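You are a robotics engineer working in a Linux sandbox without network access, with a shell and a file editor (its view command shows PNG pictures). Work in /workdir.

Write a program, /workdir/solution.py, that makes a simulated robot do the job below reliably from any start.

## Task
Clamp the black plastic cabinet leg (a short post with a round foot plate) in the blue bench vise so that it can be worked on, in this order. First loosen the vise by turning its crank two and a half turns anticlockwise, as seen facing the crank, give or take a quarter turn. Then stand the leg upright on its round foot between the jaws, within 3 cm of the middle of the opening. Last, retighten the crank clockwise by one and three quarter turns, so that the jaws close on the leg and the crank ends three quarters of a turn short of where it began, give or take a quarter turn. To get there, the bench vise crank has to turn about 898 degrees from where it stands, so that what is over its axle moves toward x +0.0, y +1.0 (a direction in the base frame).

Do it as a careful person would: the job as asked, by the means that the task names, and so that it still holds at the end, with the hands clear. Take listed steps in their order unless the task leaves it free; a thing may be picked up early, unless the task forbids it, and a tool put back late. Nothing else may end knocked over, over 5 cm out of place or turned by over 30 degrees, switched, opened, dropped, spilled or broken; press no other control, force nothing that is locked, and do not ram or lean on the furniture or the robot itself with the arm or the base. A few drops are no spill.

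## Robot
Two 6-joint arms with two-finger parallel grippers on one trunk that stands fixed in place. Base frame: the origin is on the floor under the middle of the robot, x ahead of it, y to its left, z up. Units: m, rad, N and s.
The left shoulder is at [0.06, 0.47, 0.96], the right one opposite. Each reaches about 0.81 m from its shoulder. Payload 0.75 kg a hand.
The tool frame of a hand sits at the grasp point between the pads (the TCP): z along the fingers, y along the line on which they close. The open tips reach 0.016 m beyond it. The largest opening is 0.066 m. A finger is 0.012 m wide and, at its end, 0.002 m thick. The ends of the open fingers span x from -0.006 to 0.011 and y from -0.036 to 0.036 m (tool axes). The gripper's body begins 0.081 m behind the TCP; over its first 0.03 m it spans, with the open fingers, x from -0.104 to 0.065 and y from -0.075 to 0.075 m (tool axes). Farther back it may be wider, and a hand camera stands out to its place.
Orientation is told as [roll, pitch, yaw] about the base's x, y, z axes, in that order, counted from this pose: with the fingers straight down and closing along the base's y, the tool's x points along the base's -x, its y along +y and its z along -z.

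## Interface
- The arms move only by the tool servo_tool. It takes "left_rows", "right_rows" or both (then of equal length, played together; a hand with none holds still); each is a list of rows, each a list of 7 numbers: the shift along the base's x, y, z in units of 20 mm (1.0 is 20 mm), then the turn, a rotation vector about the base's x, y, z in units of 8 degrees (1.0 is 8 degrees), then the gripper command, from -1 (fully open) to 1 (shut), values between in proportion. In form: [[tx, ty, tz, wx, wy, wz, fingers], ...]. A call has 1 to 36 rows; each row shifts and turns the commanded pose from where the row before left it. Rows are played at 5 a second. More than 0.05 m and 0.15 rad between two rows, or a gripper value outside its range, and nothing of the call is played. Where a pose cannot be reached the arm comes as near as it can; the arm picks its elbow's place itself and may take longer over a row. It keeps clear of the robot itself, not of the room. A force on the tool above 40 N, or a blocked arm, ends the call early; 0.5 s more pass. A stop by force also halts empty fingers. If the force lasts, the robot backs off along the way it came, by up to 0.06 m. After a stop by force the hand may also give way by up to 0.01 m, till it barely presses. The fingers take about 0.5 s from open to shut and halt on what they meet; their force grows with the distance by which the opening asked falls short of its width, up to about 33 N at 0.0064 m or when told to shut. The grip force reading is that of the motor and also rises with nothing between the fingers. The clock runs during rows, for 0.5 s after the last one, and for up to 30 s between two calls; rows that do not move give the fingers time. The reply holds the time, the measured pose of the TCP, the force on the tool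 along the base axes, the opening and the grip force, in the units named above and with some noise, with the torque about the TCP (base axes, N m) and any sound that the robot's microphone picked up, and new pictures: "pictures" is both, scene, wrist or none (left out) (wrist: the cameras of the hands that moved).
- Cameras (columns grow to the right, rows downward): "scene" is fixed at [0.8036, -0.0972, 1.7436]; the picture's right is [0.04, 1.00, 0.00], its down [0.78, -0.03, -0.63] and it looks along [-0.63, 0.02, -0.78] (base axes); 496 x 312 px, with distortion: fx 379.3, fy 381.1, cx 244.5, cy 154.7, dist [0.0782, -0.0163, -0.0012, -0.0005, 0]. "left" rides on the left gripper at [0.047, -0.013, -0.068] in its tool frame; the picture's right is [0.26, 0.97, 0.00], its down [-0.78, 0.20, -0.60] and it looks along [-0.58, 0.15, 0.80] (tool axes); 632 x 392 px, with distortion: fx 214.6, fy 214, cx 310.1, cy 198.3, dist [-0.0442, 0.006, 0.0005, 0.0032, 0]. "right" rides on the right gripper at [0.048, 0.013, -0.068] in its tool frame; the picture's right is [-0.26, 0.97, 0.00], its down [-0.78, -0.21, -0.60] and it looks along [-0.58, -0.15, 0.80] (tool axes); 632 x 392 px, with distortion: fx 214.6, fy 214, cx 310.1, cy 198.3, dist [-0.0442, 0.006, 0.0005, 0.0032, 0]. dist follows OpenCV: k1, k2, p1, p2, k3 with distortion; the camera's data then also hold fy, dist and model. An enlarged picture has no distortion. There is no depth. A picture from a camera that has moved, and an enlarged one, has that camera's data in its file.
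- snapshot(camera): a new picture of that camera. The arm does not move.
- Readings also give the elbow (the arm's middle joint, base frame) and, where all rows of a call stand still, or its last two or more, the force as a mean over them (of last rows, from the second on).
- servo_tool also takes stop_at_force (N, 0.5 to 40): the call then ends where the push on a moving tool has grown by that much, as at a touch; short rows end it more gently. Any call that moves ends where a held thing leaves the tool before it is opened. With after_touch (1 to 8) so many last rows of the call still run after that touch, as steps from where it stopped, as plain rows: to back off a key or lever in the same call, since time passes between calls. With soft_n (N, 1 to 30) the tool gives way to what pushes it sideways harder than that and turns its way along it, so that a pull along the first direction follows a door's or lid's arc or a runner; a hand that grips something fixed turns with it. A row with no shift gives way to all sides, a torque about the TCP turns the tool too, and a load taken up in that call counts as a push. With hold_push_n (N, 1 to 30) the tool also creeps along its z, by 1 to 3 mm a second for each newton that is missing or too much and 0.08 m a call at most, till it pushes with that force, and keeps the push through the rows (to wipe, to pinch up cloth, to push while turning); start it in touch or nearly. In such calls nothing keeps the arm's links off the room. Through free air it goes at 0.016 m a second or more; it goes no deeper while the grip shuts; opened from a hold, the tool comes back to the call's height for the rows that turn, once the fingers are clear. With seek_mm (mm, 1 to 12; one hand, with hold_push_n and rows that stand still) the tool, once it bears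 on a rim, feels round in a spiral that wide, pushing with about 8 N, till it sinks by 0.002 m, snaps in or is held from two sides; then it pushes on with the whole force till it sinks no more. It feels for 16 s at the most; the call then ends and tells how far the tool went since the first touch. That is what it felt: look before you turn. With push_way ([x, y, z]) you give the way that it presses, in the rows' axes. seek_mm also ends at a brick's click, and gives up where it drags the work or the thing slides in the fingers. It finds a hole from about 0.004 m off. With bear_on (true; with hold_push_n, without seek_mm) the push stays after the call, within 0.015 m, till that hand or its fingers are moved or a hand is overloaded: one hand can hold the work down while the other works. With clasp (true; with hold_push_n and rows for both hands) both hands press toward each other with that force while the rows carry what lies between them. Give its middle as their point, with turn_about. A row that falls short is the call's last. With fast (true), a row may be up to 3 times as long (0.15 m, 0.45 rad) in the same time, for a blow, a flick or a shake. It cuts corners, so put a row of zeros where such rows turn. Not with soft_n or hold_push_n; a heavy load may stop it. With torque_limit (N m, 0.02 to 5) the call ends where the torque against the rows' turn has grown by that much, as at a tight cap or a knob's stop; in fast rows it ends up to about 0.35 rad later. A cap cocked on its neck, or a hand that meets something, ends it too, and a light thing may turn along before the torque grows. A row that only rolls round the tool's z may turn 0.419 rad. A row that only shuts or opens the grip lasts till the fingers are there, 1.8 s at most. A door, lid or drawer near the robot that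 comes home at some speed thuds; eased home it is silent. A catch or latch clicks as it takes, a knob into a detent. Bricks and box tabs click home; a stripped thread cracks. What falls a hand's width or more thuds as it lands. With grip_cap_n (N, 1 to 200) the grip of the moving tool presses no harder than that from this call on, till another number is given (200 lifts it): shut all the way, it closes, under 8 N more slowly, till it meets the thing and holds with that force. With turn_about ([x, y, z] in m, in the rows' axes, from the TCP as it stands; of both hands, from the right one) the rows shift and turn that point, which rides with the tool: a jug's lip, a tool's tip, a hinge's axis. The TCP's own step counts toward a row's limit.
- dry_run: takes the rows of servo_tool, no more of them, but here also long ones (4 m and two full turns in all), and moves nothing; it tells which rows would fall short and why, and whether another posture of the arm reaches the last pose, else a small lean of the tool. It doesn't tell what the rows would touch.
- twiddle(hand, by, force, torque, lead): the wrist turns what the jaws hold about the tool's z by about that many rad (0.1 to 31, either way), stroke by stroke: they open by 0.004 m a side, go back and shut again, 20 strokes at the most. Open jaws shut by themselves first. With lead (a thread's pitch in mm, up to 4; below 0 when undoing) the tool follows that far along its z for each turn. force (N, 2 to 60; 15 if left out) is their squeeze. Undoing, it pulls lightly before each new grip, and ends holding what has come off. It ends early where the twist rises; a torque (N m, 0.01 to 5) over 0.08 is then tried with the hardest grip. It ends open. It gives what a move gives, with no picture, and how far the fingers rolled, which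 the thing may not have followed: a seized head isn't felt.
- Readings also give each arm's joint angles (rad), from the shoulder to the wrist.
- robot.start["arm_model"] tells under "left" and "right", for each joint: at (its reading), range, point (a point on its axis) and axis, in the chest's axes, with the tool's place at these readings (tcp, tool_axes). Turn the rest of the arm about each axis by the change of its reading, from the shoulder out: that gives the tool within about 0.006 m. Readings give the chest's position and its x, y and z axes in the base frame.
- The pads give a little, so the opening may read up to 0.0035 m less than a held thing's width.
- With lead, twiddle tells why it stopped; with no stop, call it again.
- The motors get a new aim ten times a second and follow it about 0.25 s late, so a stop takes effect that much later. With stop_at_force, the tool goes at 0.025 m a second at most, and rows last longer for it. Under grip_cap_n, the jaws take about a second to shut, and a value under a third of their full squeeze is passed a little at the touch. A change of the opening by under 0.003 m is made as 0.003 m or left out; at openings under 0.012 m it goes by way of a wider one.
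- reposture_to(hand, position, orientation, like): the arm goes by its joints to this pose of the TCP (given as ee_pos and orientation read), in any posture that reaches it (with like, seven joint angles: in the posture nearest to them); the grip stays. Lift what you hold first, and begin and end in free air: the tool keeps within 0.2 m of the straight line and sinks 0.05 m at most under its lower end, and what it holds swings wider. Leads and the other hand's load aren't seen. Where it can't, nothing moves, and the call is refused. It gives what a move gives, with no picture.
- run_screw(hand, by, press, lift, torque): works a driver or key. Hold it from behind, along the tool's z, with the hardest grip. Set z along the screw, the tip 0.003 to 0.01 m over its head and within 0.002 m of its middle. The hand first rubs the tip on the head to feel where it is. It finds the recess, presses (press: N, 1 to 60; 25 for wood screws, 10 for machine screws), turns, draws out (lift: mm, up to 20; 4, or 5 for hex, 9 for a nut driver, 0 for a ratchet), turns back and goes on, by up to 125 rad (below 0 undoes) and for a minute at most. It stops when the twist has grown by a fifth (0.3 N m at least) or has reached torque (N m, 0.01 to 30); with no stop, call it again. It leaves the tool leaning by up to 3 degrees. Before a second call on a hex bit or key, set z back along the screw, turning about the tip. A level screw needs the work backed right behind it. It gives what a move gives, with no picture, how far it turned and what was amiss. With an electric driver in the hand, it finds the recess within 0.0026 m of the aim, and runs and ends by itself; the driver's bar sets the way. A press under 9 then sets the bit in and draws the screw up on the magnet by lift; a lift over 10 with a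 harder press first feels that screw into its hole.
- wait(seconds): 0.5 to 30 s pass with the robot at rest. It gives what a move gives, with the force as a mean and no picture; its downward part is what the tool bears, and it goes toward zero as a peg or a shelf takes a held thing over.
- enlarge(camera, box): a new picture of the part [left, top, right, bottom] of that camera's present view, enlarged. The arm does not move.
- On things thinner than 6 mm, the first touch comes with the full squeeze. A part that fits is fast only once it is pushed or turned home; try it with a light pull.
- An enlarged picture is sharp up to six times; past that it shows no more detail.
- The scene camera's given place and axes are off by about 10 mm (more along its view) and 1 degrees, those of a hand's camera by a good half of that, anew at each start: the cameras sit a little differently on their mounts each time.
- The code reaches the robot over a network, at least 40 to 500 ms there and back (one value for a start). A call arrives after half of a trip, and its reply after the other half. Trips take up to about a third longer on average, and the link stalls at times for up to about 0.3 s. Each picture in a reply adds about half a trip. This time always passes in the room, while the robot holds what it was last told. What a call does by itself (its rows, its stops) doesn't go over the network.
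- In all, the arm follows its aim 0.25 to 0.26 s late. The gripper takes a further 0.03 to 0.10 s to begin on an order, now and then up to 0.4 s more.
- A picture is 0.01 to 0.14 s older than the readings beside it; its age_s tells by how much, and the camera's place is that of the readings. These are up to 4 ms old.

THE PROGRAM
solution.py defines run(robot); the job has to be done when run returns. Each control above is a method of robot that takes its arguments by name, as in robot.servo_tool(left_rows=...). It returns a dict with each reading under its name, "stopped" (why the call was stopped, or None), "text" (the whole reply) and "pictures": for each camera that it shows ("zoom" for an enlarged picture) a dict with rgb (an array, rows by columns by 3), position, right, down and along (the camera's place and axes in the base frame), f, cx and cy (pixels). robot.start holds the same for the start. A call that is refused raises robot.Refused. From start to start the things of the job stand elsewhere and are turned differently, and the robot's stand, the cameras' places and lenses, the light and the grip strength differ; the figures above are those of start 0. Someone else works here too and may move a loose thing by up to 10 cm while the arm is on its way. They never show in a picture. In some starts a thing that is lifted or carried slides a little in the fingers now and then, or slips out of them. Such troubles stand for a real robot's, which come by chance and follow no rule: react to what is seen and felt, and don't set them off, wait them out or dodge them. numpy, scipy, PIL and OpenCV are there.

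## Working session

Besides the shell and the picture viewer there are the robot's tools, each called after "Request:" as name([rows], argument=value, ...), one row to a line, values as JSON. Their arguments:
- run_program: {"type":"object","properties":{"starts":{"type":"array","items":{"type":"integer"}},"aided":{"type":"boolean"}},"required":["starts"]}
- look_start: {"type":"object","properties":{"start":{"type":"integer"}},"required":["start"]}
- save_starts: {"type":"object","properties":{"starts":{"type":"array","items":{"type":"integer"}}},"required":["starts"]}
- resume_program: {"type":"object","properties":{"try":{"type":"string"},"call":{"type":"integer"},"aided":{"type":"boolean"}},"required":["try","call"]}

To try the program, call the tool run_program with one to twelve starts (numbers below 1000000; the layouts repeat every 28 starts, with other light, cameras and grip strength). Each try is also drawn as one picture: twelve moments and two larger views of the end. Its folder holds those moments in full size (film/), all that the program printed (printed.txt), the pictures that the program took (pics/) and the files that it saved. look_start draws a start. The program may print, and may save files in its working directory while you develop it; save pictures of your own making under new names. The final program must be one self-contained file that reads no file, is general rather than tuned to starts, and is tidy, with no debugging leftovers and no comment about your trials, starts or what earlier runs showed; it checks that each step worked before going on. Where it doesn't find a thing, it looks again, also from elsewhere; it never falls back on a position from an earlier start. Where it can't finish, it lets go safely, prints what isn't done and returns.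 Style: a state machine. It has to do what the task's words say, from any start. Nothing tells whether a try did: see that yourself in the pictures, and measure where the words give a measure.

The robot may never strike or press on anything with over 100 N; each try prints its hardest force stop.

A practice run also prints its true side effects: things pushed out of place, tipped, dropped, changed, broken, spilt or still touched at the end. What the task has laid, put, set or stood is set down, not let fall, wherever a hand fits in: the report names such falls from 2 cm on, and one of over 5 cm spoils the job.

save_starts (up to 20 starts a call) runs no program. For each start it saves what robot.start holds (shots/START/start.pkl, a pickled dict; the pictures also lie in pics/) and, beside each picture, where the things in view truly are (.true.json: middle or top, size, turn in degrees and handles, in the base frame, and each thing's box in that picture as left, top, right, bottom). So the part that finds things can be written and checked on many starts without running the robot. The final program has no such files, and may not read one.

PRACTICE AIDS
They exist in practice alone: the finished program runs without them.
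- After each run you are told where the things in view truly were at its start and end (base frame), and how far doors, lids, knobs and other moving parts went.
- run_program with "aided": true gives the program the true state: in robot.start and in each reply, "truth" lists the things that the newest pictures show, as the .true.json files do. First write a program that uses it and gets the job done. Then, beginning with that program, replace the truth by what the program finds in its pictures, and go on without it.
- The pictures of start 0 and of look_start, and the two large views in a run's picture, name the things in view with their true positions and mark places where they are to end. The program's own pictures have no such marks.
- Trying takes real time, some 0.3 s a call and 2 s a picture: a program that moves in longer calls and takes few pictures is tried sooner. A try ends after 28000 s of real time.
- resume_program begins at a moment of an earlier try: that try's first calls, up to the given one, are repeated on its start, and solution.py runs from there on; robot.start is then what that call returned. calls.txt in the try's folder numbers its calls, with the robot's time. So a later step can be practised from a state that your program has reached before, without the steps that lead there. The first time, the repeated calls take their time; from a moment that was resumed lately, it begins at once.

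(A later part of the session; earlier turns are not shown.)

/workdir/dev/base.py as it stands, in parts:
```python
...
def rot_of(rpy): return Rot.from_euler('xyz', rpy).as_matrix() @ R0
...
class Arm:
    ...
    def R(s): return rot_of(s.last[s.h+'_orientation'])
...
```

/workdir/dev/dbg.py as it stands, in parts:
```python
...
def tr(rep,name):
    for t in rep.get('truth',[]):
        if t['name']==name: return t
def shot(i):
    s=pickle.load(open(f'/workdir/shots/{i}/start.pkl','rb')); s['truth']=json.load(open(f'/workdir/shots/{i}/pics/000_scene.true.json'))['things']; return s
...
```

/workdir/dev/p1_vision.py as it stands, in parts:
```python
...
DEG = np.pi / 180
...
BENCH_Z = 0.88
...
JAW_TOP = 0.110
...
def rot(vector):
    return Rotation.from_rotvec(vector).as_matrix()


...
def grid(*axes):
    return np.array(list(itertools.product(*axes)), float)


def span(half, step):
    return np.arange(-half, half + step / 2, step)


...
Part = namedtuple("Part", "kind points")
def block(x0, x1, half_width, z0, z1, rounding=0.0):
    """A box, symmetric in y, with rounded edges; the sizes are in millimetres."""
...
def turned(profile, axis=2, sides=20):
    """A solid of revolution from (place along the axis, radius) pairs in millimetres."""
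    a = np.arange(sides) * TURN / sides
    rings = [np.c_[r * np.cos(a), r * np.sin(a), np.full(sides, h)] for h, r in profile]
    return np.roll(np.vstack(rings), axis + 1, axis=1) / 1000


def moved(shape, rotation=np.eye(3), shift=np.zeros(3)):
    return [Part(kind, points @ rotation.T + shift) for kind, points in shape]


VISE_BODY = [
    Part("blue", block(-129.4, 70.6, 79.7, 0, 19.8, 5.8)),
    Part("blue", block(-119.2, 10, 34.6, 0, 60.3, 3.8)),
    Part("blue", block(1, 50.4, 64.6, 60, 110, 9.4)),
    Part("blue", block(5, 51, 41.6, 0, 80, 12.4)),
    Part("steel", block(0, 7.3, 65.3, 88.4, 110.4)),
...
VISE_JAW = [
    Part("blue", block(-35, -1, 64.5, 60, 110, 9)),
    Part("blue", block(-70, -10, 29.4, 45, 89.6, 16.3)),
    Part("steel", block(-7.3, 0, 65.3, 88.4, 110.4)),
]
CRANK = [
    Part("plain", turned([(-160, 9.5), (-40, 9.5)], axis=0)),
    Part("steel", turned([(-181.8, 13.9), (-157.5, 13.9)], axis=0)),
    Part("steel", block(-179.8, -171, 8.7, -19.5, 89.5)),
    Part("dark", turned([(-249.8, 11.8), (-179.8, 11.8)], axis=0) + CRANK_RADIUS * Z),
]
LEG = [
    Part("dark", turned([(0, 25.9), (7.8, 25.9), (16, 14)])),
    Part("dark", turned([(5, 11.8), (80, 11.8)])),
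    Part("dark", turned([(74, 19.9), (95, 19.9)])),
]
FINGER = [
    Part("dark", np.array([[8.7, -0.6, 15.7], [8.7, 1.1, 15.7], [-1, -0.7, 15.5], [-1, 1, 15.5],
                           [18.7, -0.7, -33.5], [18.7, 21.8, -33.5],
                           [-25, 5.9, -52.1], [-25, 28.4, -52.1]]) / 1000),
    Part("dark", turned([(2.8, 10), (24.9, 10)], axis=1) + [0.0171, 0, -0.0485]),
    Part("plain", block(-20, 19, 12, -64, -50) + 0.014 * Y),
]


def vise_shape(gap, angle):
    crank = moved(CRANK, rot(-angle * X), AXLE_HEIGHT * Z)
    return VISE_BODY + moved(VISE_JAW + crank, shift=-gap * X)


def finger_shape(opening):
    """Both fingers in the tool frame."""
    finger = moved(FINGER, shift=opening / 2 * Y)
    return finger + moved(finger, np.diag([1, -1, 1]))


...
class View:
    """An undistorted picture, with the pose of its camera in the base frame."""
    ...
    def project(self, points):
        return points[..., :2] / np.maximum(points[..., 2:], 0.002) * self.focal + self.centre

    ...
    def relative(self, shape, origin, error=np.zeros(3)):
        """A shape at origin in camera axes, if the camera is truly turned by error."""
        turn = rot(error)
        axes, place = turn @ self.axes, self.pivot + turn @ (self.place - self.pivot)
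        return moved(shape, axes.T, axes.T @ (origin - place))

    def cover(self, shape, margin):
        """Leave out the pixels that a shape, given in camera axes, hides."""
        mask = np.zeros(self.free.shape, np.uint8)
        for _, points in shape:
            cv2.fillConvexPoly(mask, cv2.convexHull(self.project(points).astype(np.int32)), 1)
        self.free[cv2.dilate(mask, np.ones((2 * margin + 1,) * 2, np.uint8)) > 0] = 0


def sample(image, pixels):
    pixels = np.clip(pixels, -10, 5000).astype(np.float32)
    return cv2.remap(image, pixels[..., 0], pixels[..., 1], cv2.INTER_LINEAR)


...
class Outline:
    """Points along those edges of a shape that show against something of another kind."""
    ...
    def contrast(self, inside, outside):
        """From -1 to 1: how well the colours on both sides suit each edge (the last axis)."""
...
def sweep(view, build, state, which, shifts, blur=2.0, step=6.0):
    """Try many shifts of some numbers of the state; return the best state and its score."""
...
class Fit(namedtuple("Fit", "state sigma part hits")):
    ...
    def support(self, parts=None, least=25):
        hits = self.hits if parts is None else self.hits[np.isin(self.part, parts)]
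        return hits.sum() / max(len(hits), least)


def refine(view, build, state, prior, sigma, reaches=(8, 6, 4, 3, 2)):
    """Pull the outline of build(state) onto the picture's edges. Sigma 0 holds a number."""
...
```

View /workdir/v/a.png

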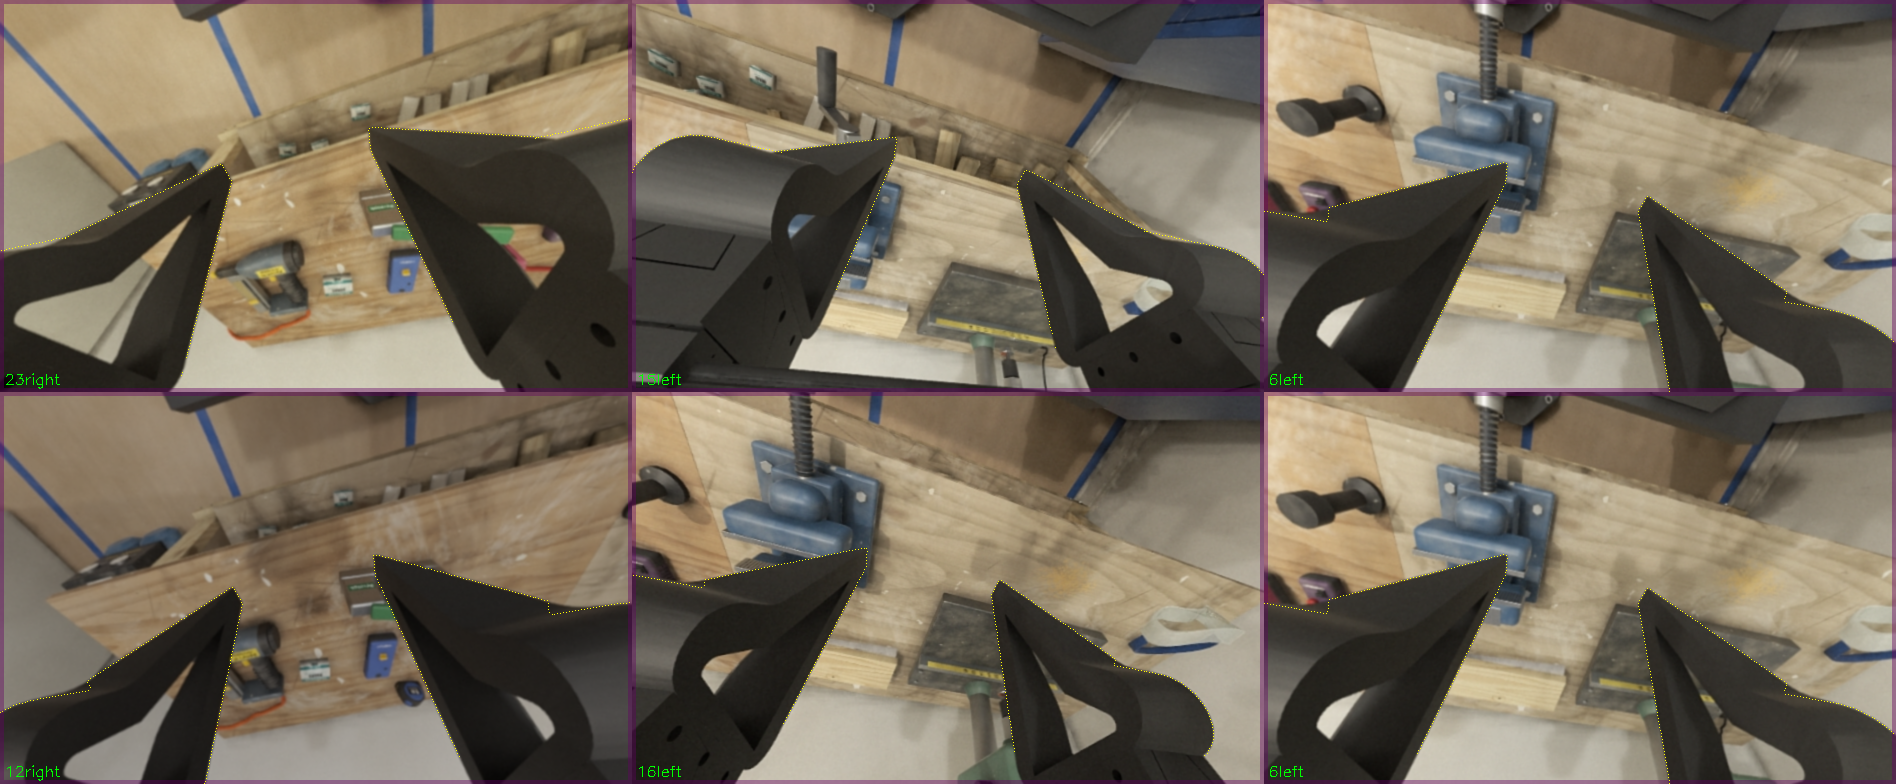

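```bash
cd /workdir; python3 - <<'EOF'
s=open('dev/p1_vision.py').read()
a=s.index('FINGER = ['); b=s.index('def vise_shape')
s=s[:a]+'''FINGER = [
    Part("dark", np.array([[8.5, -0.5, 15], [8.5, 1.3, 15], [-1.1, -0.7, 14.7], [-1.1, 1.1, 14.7],
                           [18.5, -0.4, -34.5], [18.5, 22.2, -34.5],
                           [-25, 5.9, -52.1], [-25, 28.5, -52.1]]) / 1000),
    Part("dark", turned([(2.4, 9.8), (24.7, 9.8)], axis=1) + [0.0174, 0, -0.0494]),
    Part("plain", block(-20, 19, 12, -64, -50) + 0.014 * Y),
]


'''+s[b:]
open('dev/p1_vision.py','w').write(s)
EOF
cat > dev/p2_find.py <<'EOF'


# ------------------------------------------------------------------------- finding things
# A fitted state begins with the thing's origin and the turn by which the camera's true axes
# differ from those read. For a hand camera that turn is about the TCP, so the origin is the
# reading at which the fingertips would truly meet it.

ORIGIN, ERROR = slice(0, 3), slice(3, 6)
YAW, GAP, ANGLE = 6, 7, 8
AXIS_PITCH, AXIS_YAW = 6, 7
BENCH_AREA = ((0.25, 0.85), (-0.6, 0.6))
VISE_PARTS = range(len(VISE_BODY + VISE_JAW))
JAW_PARTS = range(len(VISE_BODY), len(VISE_PARTS))
CRANK_PARTS = range(len(VISE_PARTS) + 2, len(VISE_PARTS) + len(CRANK))

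Mount = namedtuple("Mount", "axes place")


def fit_mount(view, tcp, tool_axes, opening):
    """Where the hand camera really sits in the tool frame, from how the fingers show."""
    axes, place = tool_axes.T @ view.axes, tool_axes.T @ (view.place - tcp)

    def build(state):
        true_axes = rot(state[ERROR]) @ axes
        return moved(finger_shape(opening), true_axes.T, -true_axes.T @ (place + state[ORIGIN]))

    shifts = grid(*[span(0.018, 0.002)] * 3)
    state, _ = sweep(view, build, np.zeros(6), [0, 1, 2], shifts, blur=4, step=12)
    fit = refine(view, build, state, np.zeros(6), [0.006] * 3 + [0.005] * 3, (12, 8, 6, 4, 3, 2))
    return Mount(rot(fit.state[ERROR]) @ axes, place + fit.state[ORIGIN]), fit.support()


def vise_builder(view, parts=slice(None)):
    def build(state):
        shape = moved(vise_shape(state[GAP], state[ANGLE])[parts], rot(state[YAW] * Z))
        return view.relative(shape, state[ORIGIN], state[ERROR])
    return build


def leg_axes(state):
    """The leg's frame: z runs from the foot to the head."""
    return rot(state[AXIS_YAW] * Z) @ rot(state[AXIS_PITCH] * Y)


def leg_builder(view):
    return lambda state: view.relative(moved(LEG, leg_axes(state)), state[ORIGIN], state[ERROR])


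def scan_bench(view, build, states, size, count, area=BENCH_AREA):
    """The best few places on the bench for a thing about that size, posed like one of states."""
    found = []
    (x0, x1), (y0, y1) = area
    for x, y in grid(np.arange(x0 + 0.05, x1, 0.1), np.arange(y0 + 0.05, y1, 0.1)):
        middle = (np.array([x, y, BENCH_Z]) - view.place) @ view.axes
        pixel = view.project(middle) / view.free.shape[::-1]
        if middle[2] < 0.08 or abs(pixel - 0.5).max() > 0.6:
            continue
        blur = np.clip(0.004 * view.focal[0] / middle[2], 1.2, 4.0)
        shifts = grid(*[span(0.06, size / 20)] * 2)
        for state in states:
            found.append(sweep(view, build, np.r_[x, y, state[2:]], [0, 1], shifts, blur, 2 * blur))
    found.sort(key=lambda item: -item[1])
    best = []
    for state, _ in found:
        if all(np.linalg.norm(state[:2] - other[:2]) > size / 3 for other in best):
            best.append(state)
    return best[:count]


def scan_for_vise(view, error_sigma):
    """The vise anywhere on the bench, or None."""
    build = vise_builder(view, slice(len(VISE_PARTS)))
    guess = np.r_[0, 0, BENCH_Z, np.zeros(4), 0.05, 0]
    sigma = [0.03, 0.03, 0.012] + [error_sigma] * 3 + [0.3, 0.02, 0]
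    fits = []
    for state in scan_bench(view, build, [guess], 0.16, 3):
        shifts = grid(span(0.015, 0.005), span(0.015, 0.005), span(0.02, 0.01), span(0.3, 0.1))
        best, _ = sweep(view, build, state, [0, 1, 2, YAW], shifts)
        fits.append(refine(view, build, best, state, sigma, (10, 8, 6, 4, 3, 2, 2)))
    best = max(fits, key=lambda fit: fit.support(least=90), default=None)
    return best if best and best.support(least=90) > 0.5 else None


def track_vise(view, state, slack, gap_slack=0.002, angle_slack=0.0):
    """Refit the vise in a hand camera's picture; slack is how far off its origin may be."""
    parts = slice(None) if angle_slack else slice(len(VISE_PARTS))
    build = vise_builder(view, parts)
    sigma = [slack] * 3 + [3 * DEG] * 3 + [0, gap_slack, angle_slack]
    distance = np.linalg.norm(state[ORIGIN] + JAW_TOP * Z - view.place)
    blur = np.clip(0.3 * slack * view.focal[0] / distance, 2.5, 5)
    shifts = grid(*[span(2, 0.5)] * 3) * slack
    best, _ = sweep(view, build, state, [0, 1, 2], shifts, blur, 10)
    best, _ = sweep(view, build, best, [3, 4, 5], grid(*[span(4 * DEG, DEG)] * 3), blur, 10)
    fits = [refine(view, build, start, state, sigma, (14, 10, 7, 5, 3, 2, 2))
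            for start in (state, best)]
    return max(fits, key=lambda fit: fit.hits.sum())


def find_crank_angle(view, state):
    """The crank's angle, tried all round, and how well its outline suits the picture."""
    build = vise_builder(view)
    colour = cv2.GaussianBlur(view.colour, (0, 0), 2.5)
    scores = {}
    for angle in np.arange(-180, 180, 4) * DEG:
        outline = Outline(view, build(np.r_[state[:ANGLE], angle])[CRANK_PARTS[0] - 1:])
        inside, outside = (outline.pixels[None] + side * outline.normals for side in (-3, 3))
        score = outline.contrast(sample(colour, inside), sample(colour, outside))
        free = sample(view.free, inside) * sample(view.free, outside) * (outline.part > 0)
        scores[angle] = (score * free).sum() / (free.sum() + 20)
    angle = max(scores, key=scores.get)
    return angle, scores[angle]
EOF
cat > dev/t1.py <<'EOF'
from dbg import *
import types,time
V=types.ModuleType('V'); exec(open('dev/p1_vision.py').read()+open('dev/p2_find.py').read(),V.__dict__); globals().update({k:v for k,v in V.__dict__.items() if k[0]!='_'})
from base import rot_of
def handview(r,mount,h='left'):
    v=View(r['pictures'][h]); R=rot_of(r[h+'_orientation']); p=np.array(r[h+'_ee_pos'])
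    v.axes=R@mount.axes; v.place=p+R@mount.place; v.pivot=p
    v.cover(moved(finger_shape(r[h+'_gripper_width']),mount.axes.T,-mount.axes.T@mount.place),3); return v
def mnt(s,h='left'): return fit_mount(View(s['pictures'][h]),np.array(s[h+'_ee_pos']),rot_of(s[h+'_orientation']),s[h+'_gripper_width'])
def fmt(f,O): return 'None' if f is None else f"{((f.state[:3]-O)*1000).round(0)} e{np.degrees(f.state[3:6]).round(1)} yaw {np.degrees(f.state[6]):.1f} gap {f.state[7]*1000:.1f} sup {f.support(least=90):.2f} n {len(f.hits)}"
if __name__=='__main__':
  for i in range(int(sys.argv[1]),int(sys.argv[2])):
    s=shot(i); O=np.array(tr(s,'bench vise throat')['top'])+[0.0495,0,-0.06]; t=time.time()
    m,sup=mnt(s); f1=scan_for_vise(View(s['pictures']['scene']),1*DEG); f2=scan_for_vise(handview(s,m),3*DEG)
    print(i,fmt(f1,O),'|',fmt(f2,O),round(time.time()-t))
EOF
export OMP_NUM_THREADS=1 OPENBLAS_NUM_THREADS=1; python3 dev/t1.py 0 20 > /tmp/a & python3 dev/t1.py 20 40 > /tmp/b; wait; cat /tmp/a /tmp/b
```

```text
0 [ -0. -13.  -9.] e[ 0.1  0.5 -0. ] yaw 0.2 gap 42.5 sup 0.90 n 132 | [-5. -2. -3.] e[ 2.  -1.6 -0.5] yaw 0.5 gap 41.4 sup 0.78 n 117 3
1 [15.  5.  1.] e[-0.2  0.5 -0.1] yaw 0.8 gap 42.8 sup 0.84 n 152 | [ 0. -8.  0.] e[ 0.8 -0.4 -0.1] yaw -1.9 gap 43.0 sup 0.88 n 145 3
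2 [ 2. -4.  0.] e[ 0.   0.1 -0. ] yaw -0.1 gap 42.8 sup 0.78 n 141 | [-0. -7.  1.] e[ 3.5 -1.1 -0.5] yaw 0.2 gap 42.8 sup 0.80 n 152 3
3 None | [-0. 10. -3.] e[ 3.  -1.1 -0.7] yaw 3.2 gap 41.7 sup 0.83 n 154 3
4 [15. -7.  5.] e[-0.6 -0.2 -0. ] yaw 0.2 gap 41.4 sup 0.79 n 173 | [-8. -6. -1.] e[ 1.7 -0.7  0. ] yaw -2.6 gap 42.5 sup 0.79 n 155 3
5 [-15.   2.   7.] e[ 0.1 -0.2  0. ] yaw -0.1 gap 51.7 sup 0.68 n 139 | [-19. -12.  -8.] e[ 0.7 -1.4 -0.1] yaw -0.3 gap 41.3 sup 0.66 n 87 3
6 [0. 5. 1.] e[-0. -0.  0.] yaw -0.6 gap 42.3 sup 0.82 n 137 | [ 9.  6. -0.] e[-1.5  0.9  0.2] yaw 1.9 gap 44.0 sup 0.83 n 150 3
7 [ 9. 15.  3.] e[-0.1  0.1 -0. ] yaw 0.9 gap 42.8 sup 0.68 n 134 | [ 2. -7.  1.] e[-0.2  1.5  0.3] yaw -1.3 gap 43.6 sup 0.88 n 180 3
8 [-11.  12.  13.] e[-0.2 -0.3  0. ] yaw -0.4 gap 43.1 sup 0.83 n 183 | [1. 1. 1.] e[ 0.8 -1.2 -0.3] yaw -0.0 gap 43.0 sup 0.66 n 75 3
9 [-7.  1. -3.] e[ 0.1  0.  -0.1] yaw 0.3 gap 42.2 sup 0.83 n 128 | [ 4.  7. -1.] e[-0.  -0.6 -0.3] yaw 1.8 gap 42.1 sup 0.80 n 153 3
10 [-5.  4.  7.] e[-0.4  0.4 -0.1] yaw 1.1 gap 43.1 sup 0.88 n 146 | [ 7. 13.  0.] e[-0.  -0.6 -0.3] yaw 2.6 gap 42.7 sup 0.76 n 96 3
11 [ 34. -26.  -3.] e[ 0.1  0.2 -0. ] yaw 1.1 gap 41.3 sup 0.69 n 121 | [10. 13. -1.] e[ 0.2 -1.6 -0.4] yaw 4.7 gap 43.3 sup 0.52 n 74 3
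12 [ 6. 17. -3.] e[-0.1  0.2 -0. ] yaw -1.3 gap 42.2 sup 0.87 n 142 | [17. 12. -1.] e[ 0.5  0.3 -0.3] yaw 3.8 gap 43.1 sup 0.60 n 67 3
13 [-9. -1. -2.] e[ 0.  -0.3 -0. ] yaw 0.3 gap 43.4 sup 0.86 n 166 | None 3
14 [3. 2. 2.] e[-0.1 -0.2  0. ] yaw 0.2 gap 42.8 sup 0.93 n 151 | [12. 23. -0.] e[-3.  -0.1  0.5] yaw 2.7 gap 42.5 sup 0.72 n 154 3
15 [ 11. -11.   2.] e[ 0.1  0.4 -0. ] yaw 0.0 gap 43.1 sup 0.83 n 145 | [-3. -9. -2.] e[-1.6 -0.3  0.2] yaw -3.1 gap 43.3 sup 0.63 n 68 3
16 [ 0. -2. -1.] e[ 0.   0.3 -0. ] yaw 0.5 gap 41.8 sup 0.83 n 154 | [-10.  -7.  -2.] e[ 0.6 -2.2 -0.1] yaw -3.0 gap 42.2 sup 0.86 n 140 3
17 [ 5. 13.  5.] e[-0.  -0.3  0. ] yaw 0.5 gap 42.9 sup 0.85 n 136 | [ 2.  0. -1.] e[-1.2  0.4  0.2] yaw -1.2 gap 50.0 sup 0.56 n 65 3
18 [ 11. -22.   3.] e[-0.3 -0.1  0. ] yaw -1.1 gap 43.0 sup 0.75 n 102 | [ 4. -4.  2.] e[ 0.7  0.7 -0.1] yaw 2.3 gap 42.7 sup 0.76 n 130 3
19 [ 13. -14.   8.] e[ 0.1 -0.2  0. ] yaw 0.6 gap 42.5 sup 0.90 n 146 | [14.  2.  1.] e[ 1.4  0.3 -0.3] yaw 1.4 gap 44.6 sup 0.54 n 62 3
20 [-6. -8. -3.] e[0.4 0.  0. ] yaw -0.4 gap 42.8 sup 0.84 n 174 | [ 3. -2.  0.] e[0.5 0.5 0.1] yaw 0.0 gap 43.7 sup 0.83 n 136 3
21 [18. -1. -6.] e[ 0.2  0.5 -0. ] yaw -0.0 gap 42.2 sup 0.84 n 158 | [ 8.  7. -0.] e[ 1.1 -0.6 -0.2] yaw 2.2 gap 50.0 sup 0.68 n 72 3
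22 [ 3.  5. -1.] e[ 0.1 -0.1  0. ] yaw 0.6 gap 47.4 sup 0.63 n 136 | [ 2.  2. -2.] e[-3.   1.1  0.5] yaw -0.1 gap 42.9 sup 0.87 n 100 3
23 [ 5. -3.  1.] e[-0.   0.1 -0. ] yaw 1.2 gap 42.7 sup 0.55 n 142 | [ 6. 11.  1.] e[ 2.2 -0.7 -0.4] yaw 3.5 gap 42.6 sup 0.81 n 95 3
24 [-12.  -1.   3.] e[-0.2  0.1 -0.1] yaw 1.2 gap 42.9 sup 0.79 n 135 | [ 7.  6. -0.] e[-1.   0.2  0.1] yaw 2.3 gap 43.2 sup 0.85 n 142 3
25 [ -4. -10.  10.] e[ 0.1 -0.3 -0. ] yaw 0.6 gap 43.0 sup 0.54 n 153 | [ 4.  6. -0.] e[ 0.6 -1.4 -0.5] yaw 2.3 gap 41.5 sup 0.87 n 89 3
26 [-15.  -7.   5.] e[ 0.1 -0.3  0. ] yaw 1.2 gap 43.1 sup 0.86 n 161 | [ -4. -21.   3.] e[ 1.9  0.2 -0.2] yaw -0.8 gap 43.3 sup 0.64 n 77 3
27 [-15.  14.  -6.] e[ 0. -0. -0.] yaw 0.1 gap 43.0 sup 0.82 n 157 | [12. 18. -1.] e[-1.5  1.   0.1] yaw 3.6 gap 43.1 sup 0.74 n 129 3
28 [19.  4.  9.] e[-0.1  0.  -0. ] yaw -0.2 gap 43.9 sup 0.86 n 136 | [ 4. -5.  2.] e[ 2.9 -0.9 -0.6] yaw 0.4 gap 44.5 sup 0.77 n 111 3
29 [-5. 14. -1.] e[ 0.1  0.2 -0.1] yaw 0.3 gap 42.8 sup 0.81 n 126 | [-4. -4. -2.] e[0.7 0.7 0.2] yaw -1.4 gap 42.5 sup 0.74 n 121 3
30 [-24.   1.  -7.] e[-0.  -0.5 -0. ] yaw 0.1 gap 45.3 sup 0.75 n 112 | [ 0. -8.  3.] e[ 3.4 -1.2 -0.4] yaw 0.4 gap 43.8 sup 0.70 n 118 3
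31 [13.  0. 18.] e[-0.2 -0.1 -0. ] yaw 0.8 gap 42.9 sup 0.88 n 154 | [ 1.  9. -0.] e[ 2.9 -1.3 -0.6] yaw 3.3 gap 42.1 sup 0.81 n 135 3
32 [ 6. -2.  6.] e[ 0.1 -0.4  0. ] yaw -0.1 gap 51.7 sup 0.71 n 142 | [ -9. -13.  -1.] e[ 1.1 -1.  -0.1] yaw -3.2 gap 42.6 sup 0.85 n 101 3
33 [13.  1.  6.] e[ 0.1  0.1 -0. ] yaw -0.1 gap 42.8 sup 0.82 n 134 | [-7. -3. -1.] e[ 3.8 -1.9 -0.6] yaw -0.7 gap 41.6 sup 0.88 n 94 3
34 [-15. -18.   4.] e[ 0.3 -0.5  0. ] yaw 0.4 gap 42.7 sup 0.79 n 143 | [ 8.  7. -0.] e[-1.8  1.4  0.3] yaw 1.9 gap 43.3 sup 0.77 n 131 3
35 [-14.   1.   4.] e[ 0.1 -0.2  0. ] yaw -0.6 gap 43.0 sup 0.86 n 151 | [ 1. -5.  1.] e[-0.1  1.5  0.3] yaw -1.4 gap 44.1 sup 0.80 n 145 3
36 [10.  5.  1.] e[ 0.3  0.3 -0. ] yaw 0.0 gap 49.4 sup 0.70 n 141 | [3. 3. 2.] e[ 0.8 -0.4 -0.1] yaw 1.1 gap 42.2 sup 0.86 n 94 3
37 [-0. 11. -3.] e[-0.2  0.3 -0.1] yaw 0.1 gap 43.0 sup 0.84 n 143 | [ 7.  6. -1.] e[ 0.5 -0.7 -0.1] yaw 2.1 gap 42.3 sup 0.87 n 114 3
38 [-11.  -4.  -1.] e[0.3 0.  0. ] yaw -0.0 gap 42.8 sup 0.65 n 149 | [ 4. 15. -1.] e[-0.2 -0.5 -0.3] yaw 2.6 gap 42.1 sup 0.78 n 121 3
39 [ 4. 21. 11.] e[-0.2 -0.3  0. ] yaw -0.0 gap 45.1 sup 0.72 n 144 | None 3
```

```bash
cd /workdir; cat > dev/t2.py <<'EOF'
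from t1 import *
for s in (6,3,2):
    L=pickle.load(open(f'runs/008_start{s}/log.pkl','rb')); O=np.array(tr(L[0],'bench vise throat')['top'])+[0.0495,0,-0.06]
    m,sup=mnt(L[0]); st=np.r_[O+[0.01,-0.01,0],0,0,0,0,0.045,-138*DEG]; ims=[]
    for k,r in enumerate([r for r in L if r.get('tag')=='view']):
        v=handview(r,m); f=track_vise(v,st,0.02 if k==0 else 0.008,0.005,0.2 if k>5 else 0); st=f.state
        a,sc=find_crank_angle(v,st)
        print(s,k,fmt(f,O),'sig',(f.sigma[:3]*1000).round(1),np.degrees(f.sigma[3:6]).round(1),'ang',round(np.degrees(st[8]),1),round(np.degrees(a)),round(sc,2))
EOF
export OMP_NUM_THREADS=1 OPENBLAS_NUM_THREADS=1; time python3 dev/t2.py
```

```text
6 0 [ 3. -4. -1.] e[-1.1  1.5 -2.2] yaw 0.0 gap 43.4 sup 0.85 n 263 sig [2.3 1.9 0.9] [0.4 0.5 0.3] ang -138.0 -148 0.41
6 1 [ 2. -3. -0.] e[-1.7  1.3 -2.3] yaw 0.0 gap 43.1 sup 0.81 n 284 sig [1.8 1.4 0.8] [0.3 0.4 0.2] ang -138.0 -92 0.21
6 2 [ 1. -2. -1.] e[-1.7  0.8 -1.9] yaw 0.0 gap 43.1 sup 0.82 n 304 sig [1.  0.7 0.5] [0.2 0.3 0.2] ang -138.0 -100 0.14
6 3 [-0. -2. -2.] e[-1.7  0.7 -1.4] yaw 0.0 gap 43.0 sup 0.84 n 368 sig [0.4 0.4 0.3] [0.2 0.2 0.2] ang -138.0 -72 0.01Traceback (most recent call last):
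  File "/workdir/dev/t2.py", line 7, in <module>
    a,sc=find_crank_angle(v,st)
         ~~~~~~~~~~~~~~~~^^^^^^
  File "<string>", line 426, in find_crank_angle
  File "<string>", line 180, in sample
cv2.error: OpenCV(4.12.0) /io/opencv/modules/imgproc/src/imgwarp.cpp:1703: error: (-215:Assertion failed) !_map1.empty() in function 'remap'


real	0m2.778s
user	0m2.716s
sys	0m0.092s
```

```bash
cd /workdir; python3 - <<'EOF'
s=open('dev/p1_vision.py').read()
s=s.replace('''def sample(image, pixels):
    pixels''','''def sample(image, pixels):
    if not pixels.size:
        return np.zeros(pixels.shape[:-1] + image.shape[2:])
    pixels''')
open('dev/p1_vision.py','w').write(s)
EOF
export OMP_NUM_THREADS=1 OPENBLAS_NUM_THREADS=1; time python3 dev/t2.py
```

```text
6 0 [ 3. -4. -1.] e[-1.1  1.5 -2.2] yaw 0.0 gap 43.4 sup 0.85 n 263 sig [2.3 1.9 0.9] [0.4 0.5 0.3] ang -138.0 -148 0.41
6 1 [ 2. -3. -0.] e[-1.7  1.3 -2.3] yaw 0.0 gap 43.1 sup 0.81 n 284 sig [1.8 1.4 0.8] [0.3 0.4 0.2] ang -138.0 -92 0.21
6 2 [ 1. -2. -1.] e[-1.7  0.8 -1.9] yaw 0.0 gap 43.1 sup 0.82 n 304 sig [1.  0.7 0.5] [0.2 0.3 0.2] ang -138.0 -100 0.14
6 3 [-0. -2. -2.] e[-1.7  0.7 -1.4] yaw 0.0 gap 43.0 sup 0.84 n 368 sig [0.4 0.4 0.3] [0.2 0.2 0.2] ang -138.0 -72 0.01
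6 4 [-2. -2. -1.] e[-1.7  0.3 -1.1] yaw 0.0 gap 42.8 sup 0.67 n 412 sig [0.5 0.5 0.2] [0.2 0.2 0.2] ang -138.0 -180 0.0
6 5 [ 2. -3.  1.] e[-0.9  1.8 -1.5] yaw 0.0 gap 43.1 sup 0.81 n 263 sig [2.1 1.1 0.6] [0.3 0.6 0.3] ang -138.0 -180 0.0
6 6 [ 1. -5.  1.] e[-0.1  2.  -1.6] yaw 0.0 gap 42.7 sup 0.80 n 242 sig [2.6 2.7 1.9] [0.5 0.7 0.4] ang -137.8 -136 0.23
6 7 [-3. -9.  4.] e[ 1.7  1.9 -0.4] yaw 0.0 gap 41.8 sup 0.74 n 189 sig [1.6 1.7 2.7] [0.4 0.6 0.3] ang -144.8 -148 0.28
6 8 [ -2. -10.   3.] e[ 2.   1.8 -0.2] yaw 0.0 gap 41.5 sup 0.67 n 226 sig [1.5 1.1 1.7] [0.4 0.4 0.3] ang -138.3 -140 0.46
6 9 [ -4. -10.   1.] e[1.6 1.7 0.1] yaw 0.0 gap 42.3 sup 0.72 n 280 sig [1.4 0.9 1.3] [0.4 0.3 0.2] ang -137.9 -136 0.34
6 10 [ -3. -10.   1.] e[1.7 1.2 0.4] yaw 0.0 gap 43.0 sup 0.65 n 242 sig [2.1 0.7 1.1] [0.5 0.3 0.2] ang -138.1 -136 0.25
3 0 [ 3. -0.  3.] e[ 2.9 -1.8 -2.1] yaw 0.0 gap 43.3 sup 0.85 n 243 sig [3.1 1.8 1.1] [0.4 0.7 0.3] ang -138.0 -148 0.26
3 1 [ 1. -2.  4.] e[ 3.4 -2.2 -3.6] yaw 0.0 gap 43.1 sup 0.76 n 255 sig [2.  1.6 0.8] [0.3 0.5 0.3] ang -138.0 -136 0.22
3 2 [ 1. -1.  5.] e[ 3.9 -2.2 -4.1] yaw 0.0 gap 43.0 sup 0.77 n 291 sig [1.1 0.7 0.5] [0.2 0.3 0.2] ang -138.0 -20 0.21
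3 3 [2. 2. 6.] e[ 4.1 -2.3 -4.4] yaw 0.0 gap 43.1 sup 0.68 n 357 sig [0.4 0.5 0.3] [0.2 0.2 0.2] ang -138.0 -92 0.14
3 4 [5. 6. 8.] e[ 4.5 -2.7 -5. ] yaw 0.0 gap 42.9 sup 0.79 n 382 sig [0.4 0.2 0.2] [0.2 0.2 0.1] ang -138.0 -180 0.0
3 5 [ 2.  1. -0.] e[ 4.  -1.9 -2.5] yaw 0.0 gap 43.4 sup 0.76 n 227 sig [2.3 1.1 0.7] [0.3 0.7 0.3] ang -138.0 -180 0.0
3 6 [-1. -2. -1.] e[ 3.5 -2.5 -3.4] yaw 0.0 gap 43.1 sup 0.78 n 252 sig [2.3 2.1 1.9] [0.5 0.6 0.3] ang -137.8 -140 0.2
3 7 [-5.  2. -6.] e[ 4.  -3.2 -3.6] yaw 0.0 gap 42.4 sup 0.76 n 190 sig [1.5 1.5 2.5] [0.4 0.6 0.3] ang -137.8 96 0.17
3 8 [-4.  2. -7.] e[ 3.9 -3.  -5.1] yaw 0.0 gap 42.9 sup 0.76 n 214 sig [1.5 1.6 2. ] [0.6 0.5 0.4] ang -137.8 -136 0.43
3 9 [-4.  5. -8.] e[ 3.5 -3.1 -4.7] yaw 0.0 gap 42.7 sup 0.76 n 245 sig [1.5 1.  1.5] [0.5 0.4 0.2] ang -138.1 -140 0.35
3 10 [-3.  7. -7.] e[ 3.5 -3.2 -5.3] yaw 0.0 gap 43.5 sup 0.79 n 235 sig [2.  0.7 1. ] [0.5 0.3 0.2] ang -138.2 -140 0.34
2 0 [ 1. -3.  3.] e[ 3.6 -2.2  0.2] yaw 0.0 gap 43.2 sup 0.80 n 249 sig [2.8 2.2 1.1] [0.4 0.7 0.4] ang -138.0 -148 0.33
2 1 [ 1. -4.  5.] e[ 3.9 -1.3 -0.3] yaw 0.0 gap 43.0 sup 0.78 n 255 sig [2.1 2.  0.9] [0.4 0.5 0.3] ang -138.0 -148 0.27
2 2 [ 2. -2.  6.] e[ 4.2 -1.  -1. ] yaw 0.0 gap 43.0 sup 0.78 n 290 sig [1.1 0.9 0.5] [0.3 0.3 0.2] ang -138.0 -68 0.15
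2 3 [3. 1. 7.] e[ 4.6 -0.8 -1.4] yaw 0.0 gap 43.1 sup 0.78 n 337 sig [0.5 0.6 0.3] [0.3 0.2 0.2] ang -138.0 -100 0.17
2 4 [6. 4. 9.] e[ 4.2 -0.4 -2.1] yaw 0.0 gap 43.1 sup 0.81 n 386 sig [0.6 0.3 0.2] [0.2 0.2 0.2] ang -138.0 -180 0.0
2 5 [ 1.  0. -1.] e[ 4.2 -2.2 -0. ] yaw 0.0 gap 43.5 sup 0.83 n 223 sig [2.3 1.1 0.8] [0.3 0.7 0.3] ang -138.0 -180 0.0
2 6 [-2. -2. -0.] e[ 3.7 -2.8 -0.3] yaw 0.0 gap 42.7 sup 0.71 n 231 sig [2.8 2.6 2. ] [0.5 0.7 0.4] ang -138.0 -140 0.16
2 7 [-5.  1. -5.] e[ 2.2 -3.8 -1. ] yaw 0.0 gap 42.7 sup 0.78 n 183 sig [1.6 1.7 2.6] [0.4 0.6 0.3] ang -138.4 96 0.25
2 8 [-5.  2. -4.] e[ 2.7 -3.6 -2. ] yaw 0.0 gap 43.7 sup 0.67 n 206 sig [1.7 1.1 1.7] [0.5 0.5 0.3] ang -137.9 -140 0.43
2 9 [-6.  2. -4.] e[ 1.5 -3.9 -3.3] yaw 0.0 gap 44.1 sup 0.64 n 243 sig [1.8 1.1 1.6] [0.6 0.4 0.3] ang -137.8 -136 0.32
2 10 [-2.  7. -5.] e[ 1.4 -3.2 -3.6] yaw 0.0 gap 43.6 sup 0.68 n 215 sig [2.3 1.  1.5] [0.7 0.4 0.3] ang -138.5 -140 0.35
real	0m15.935s
user	0m15.860s
sys	0m0.243s
```

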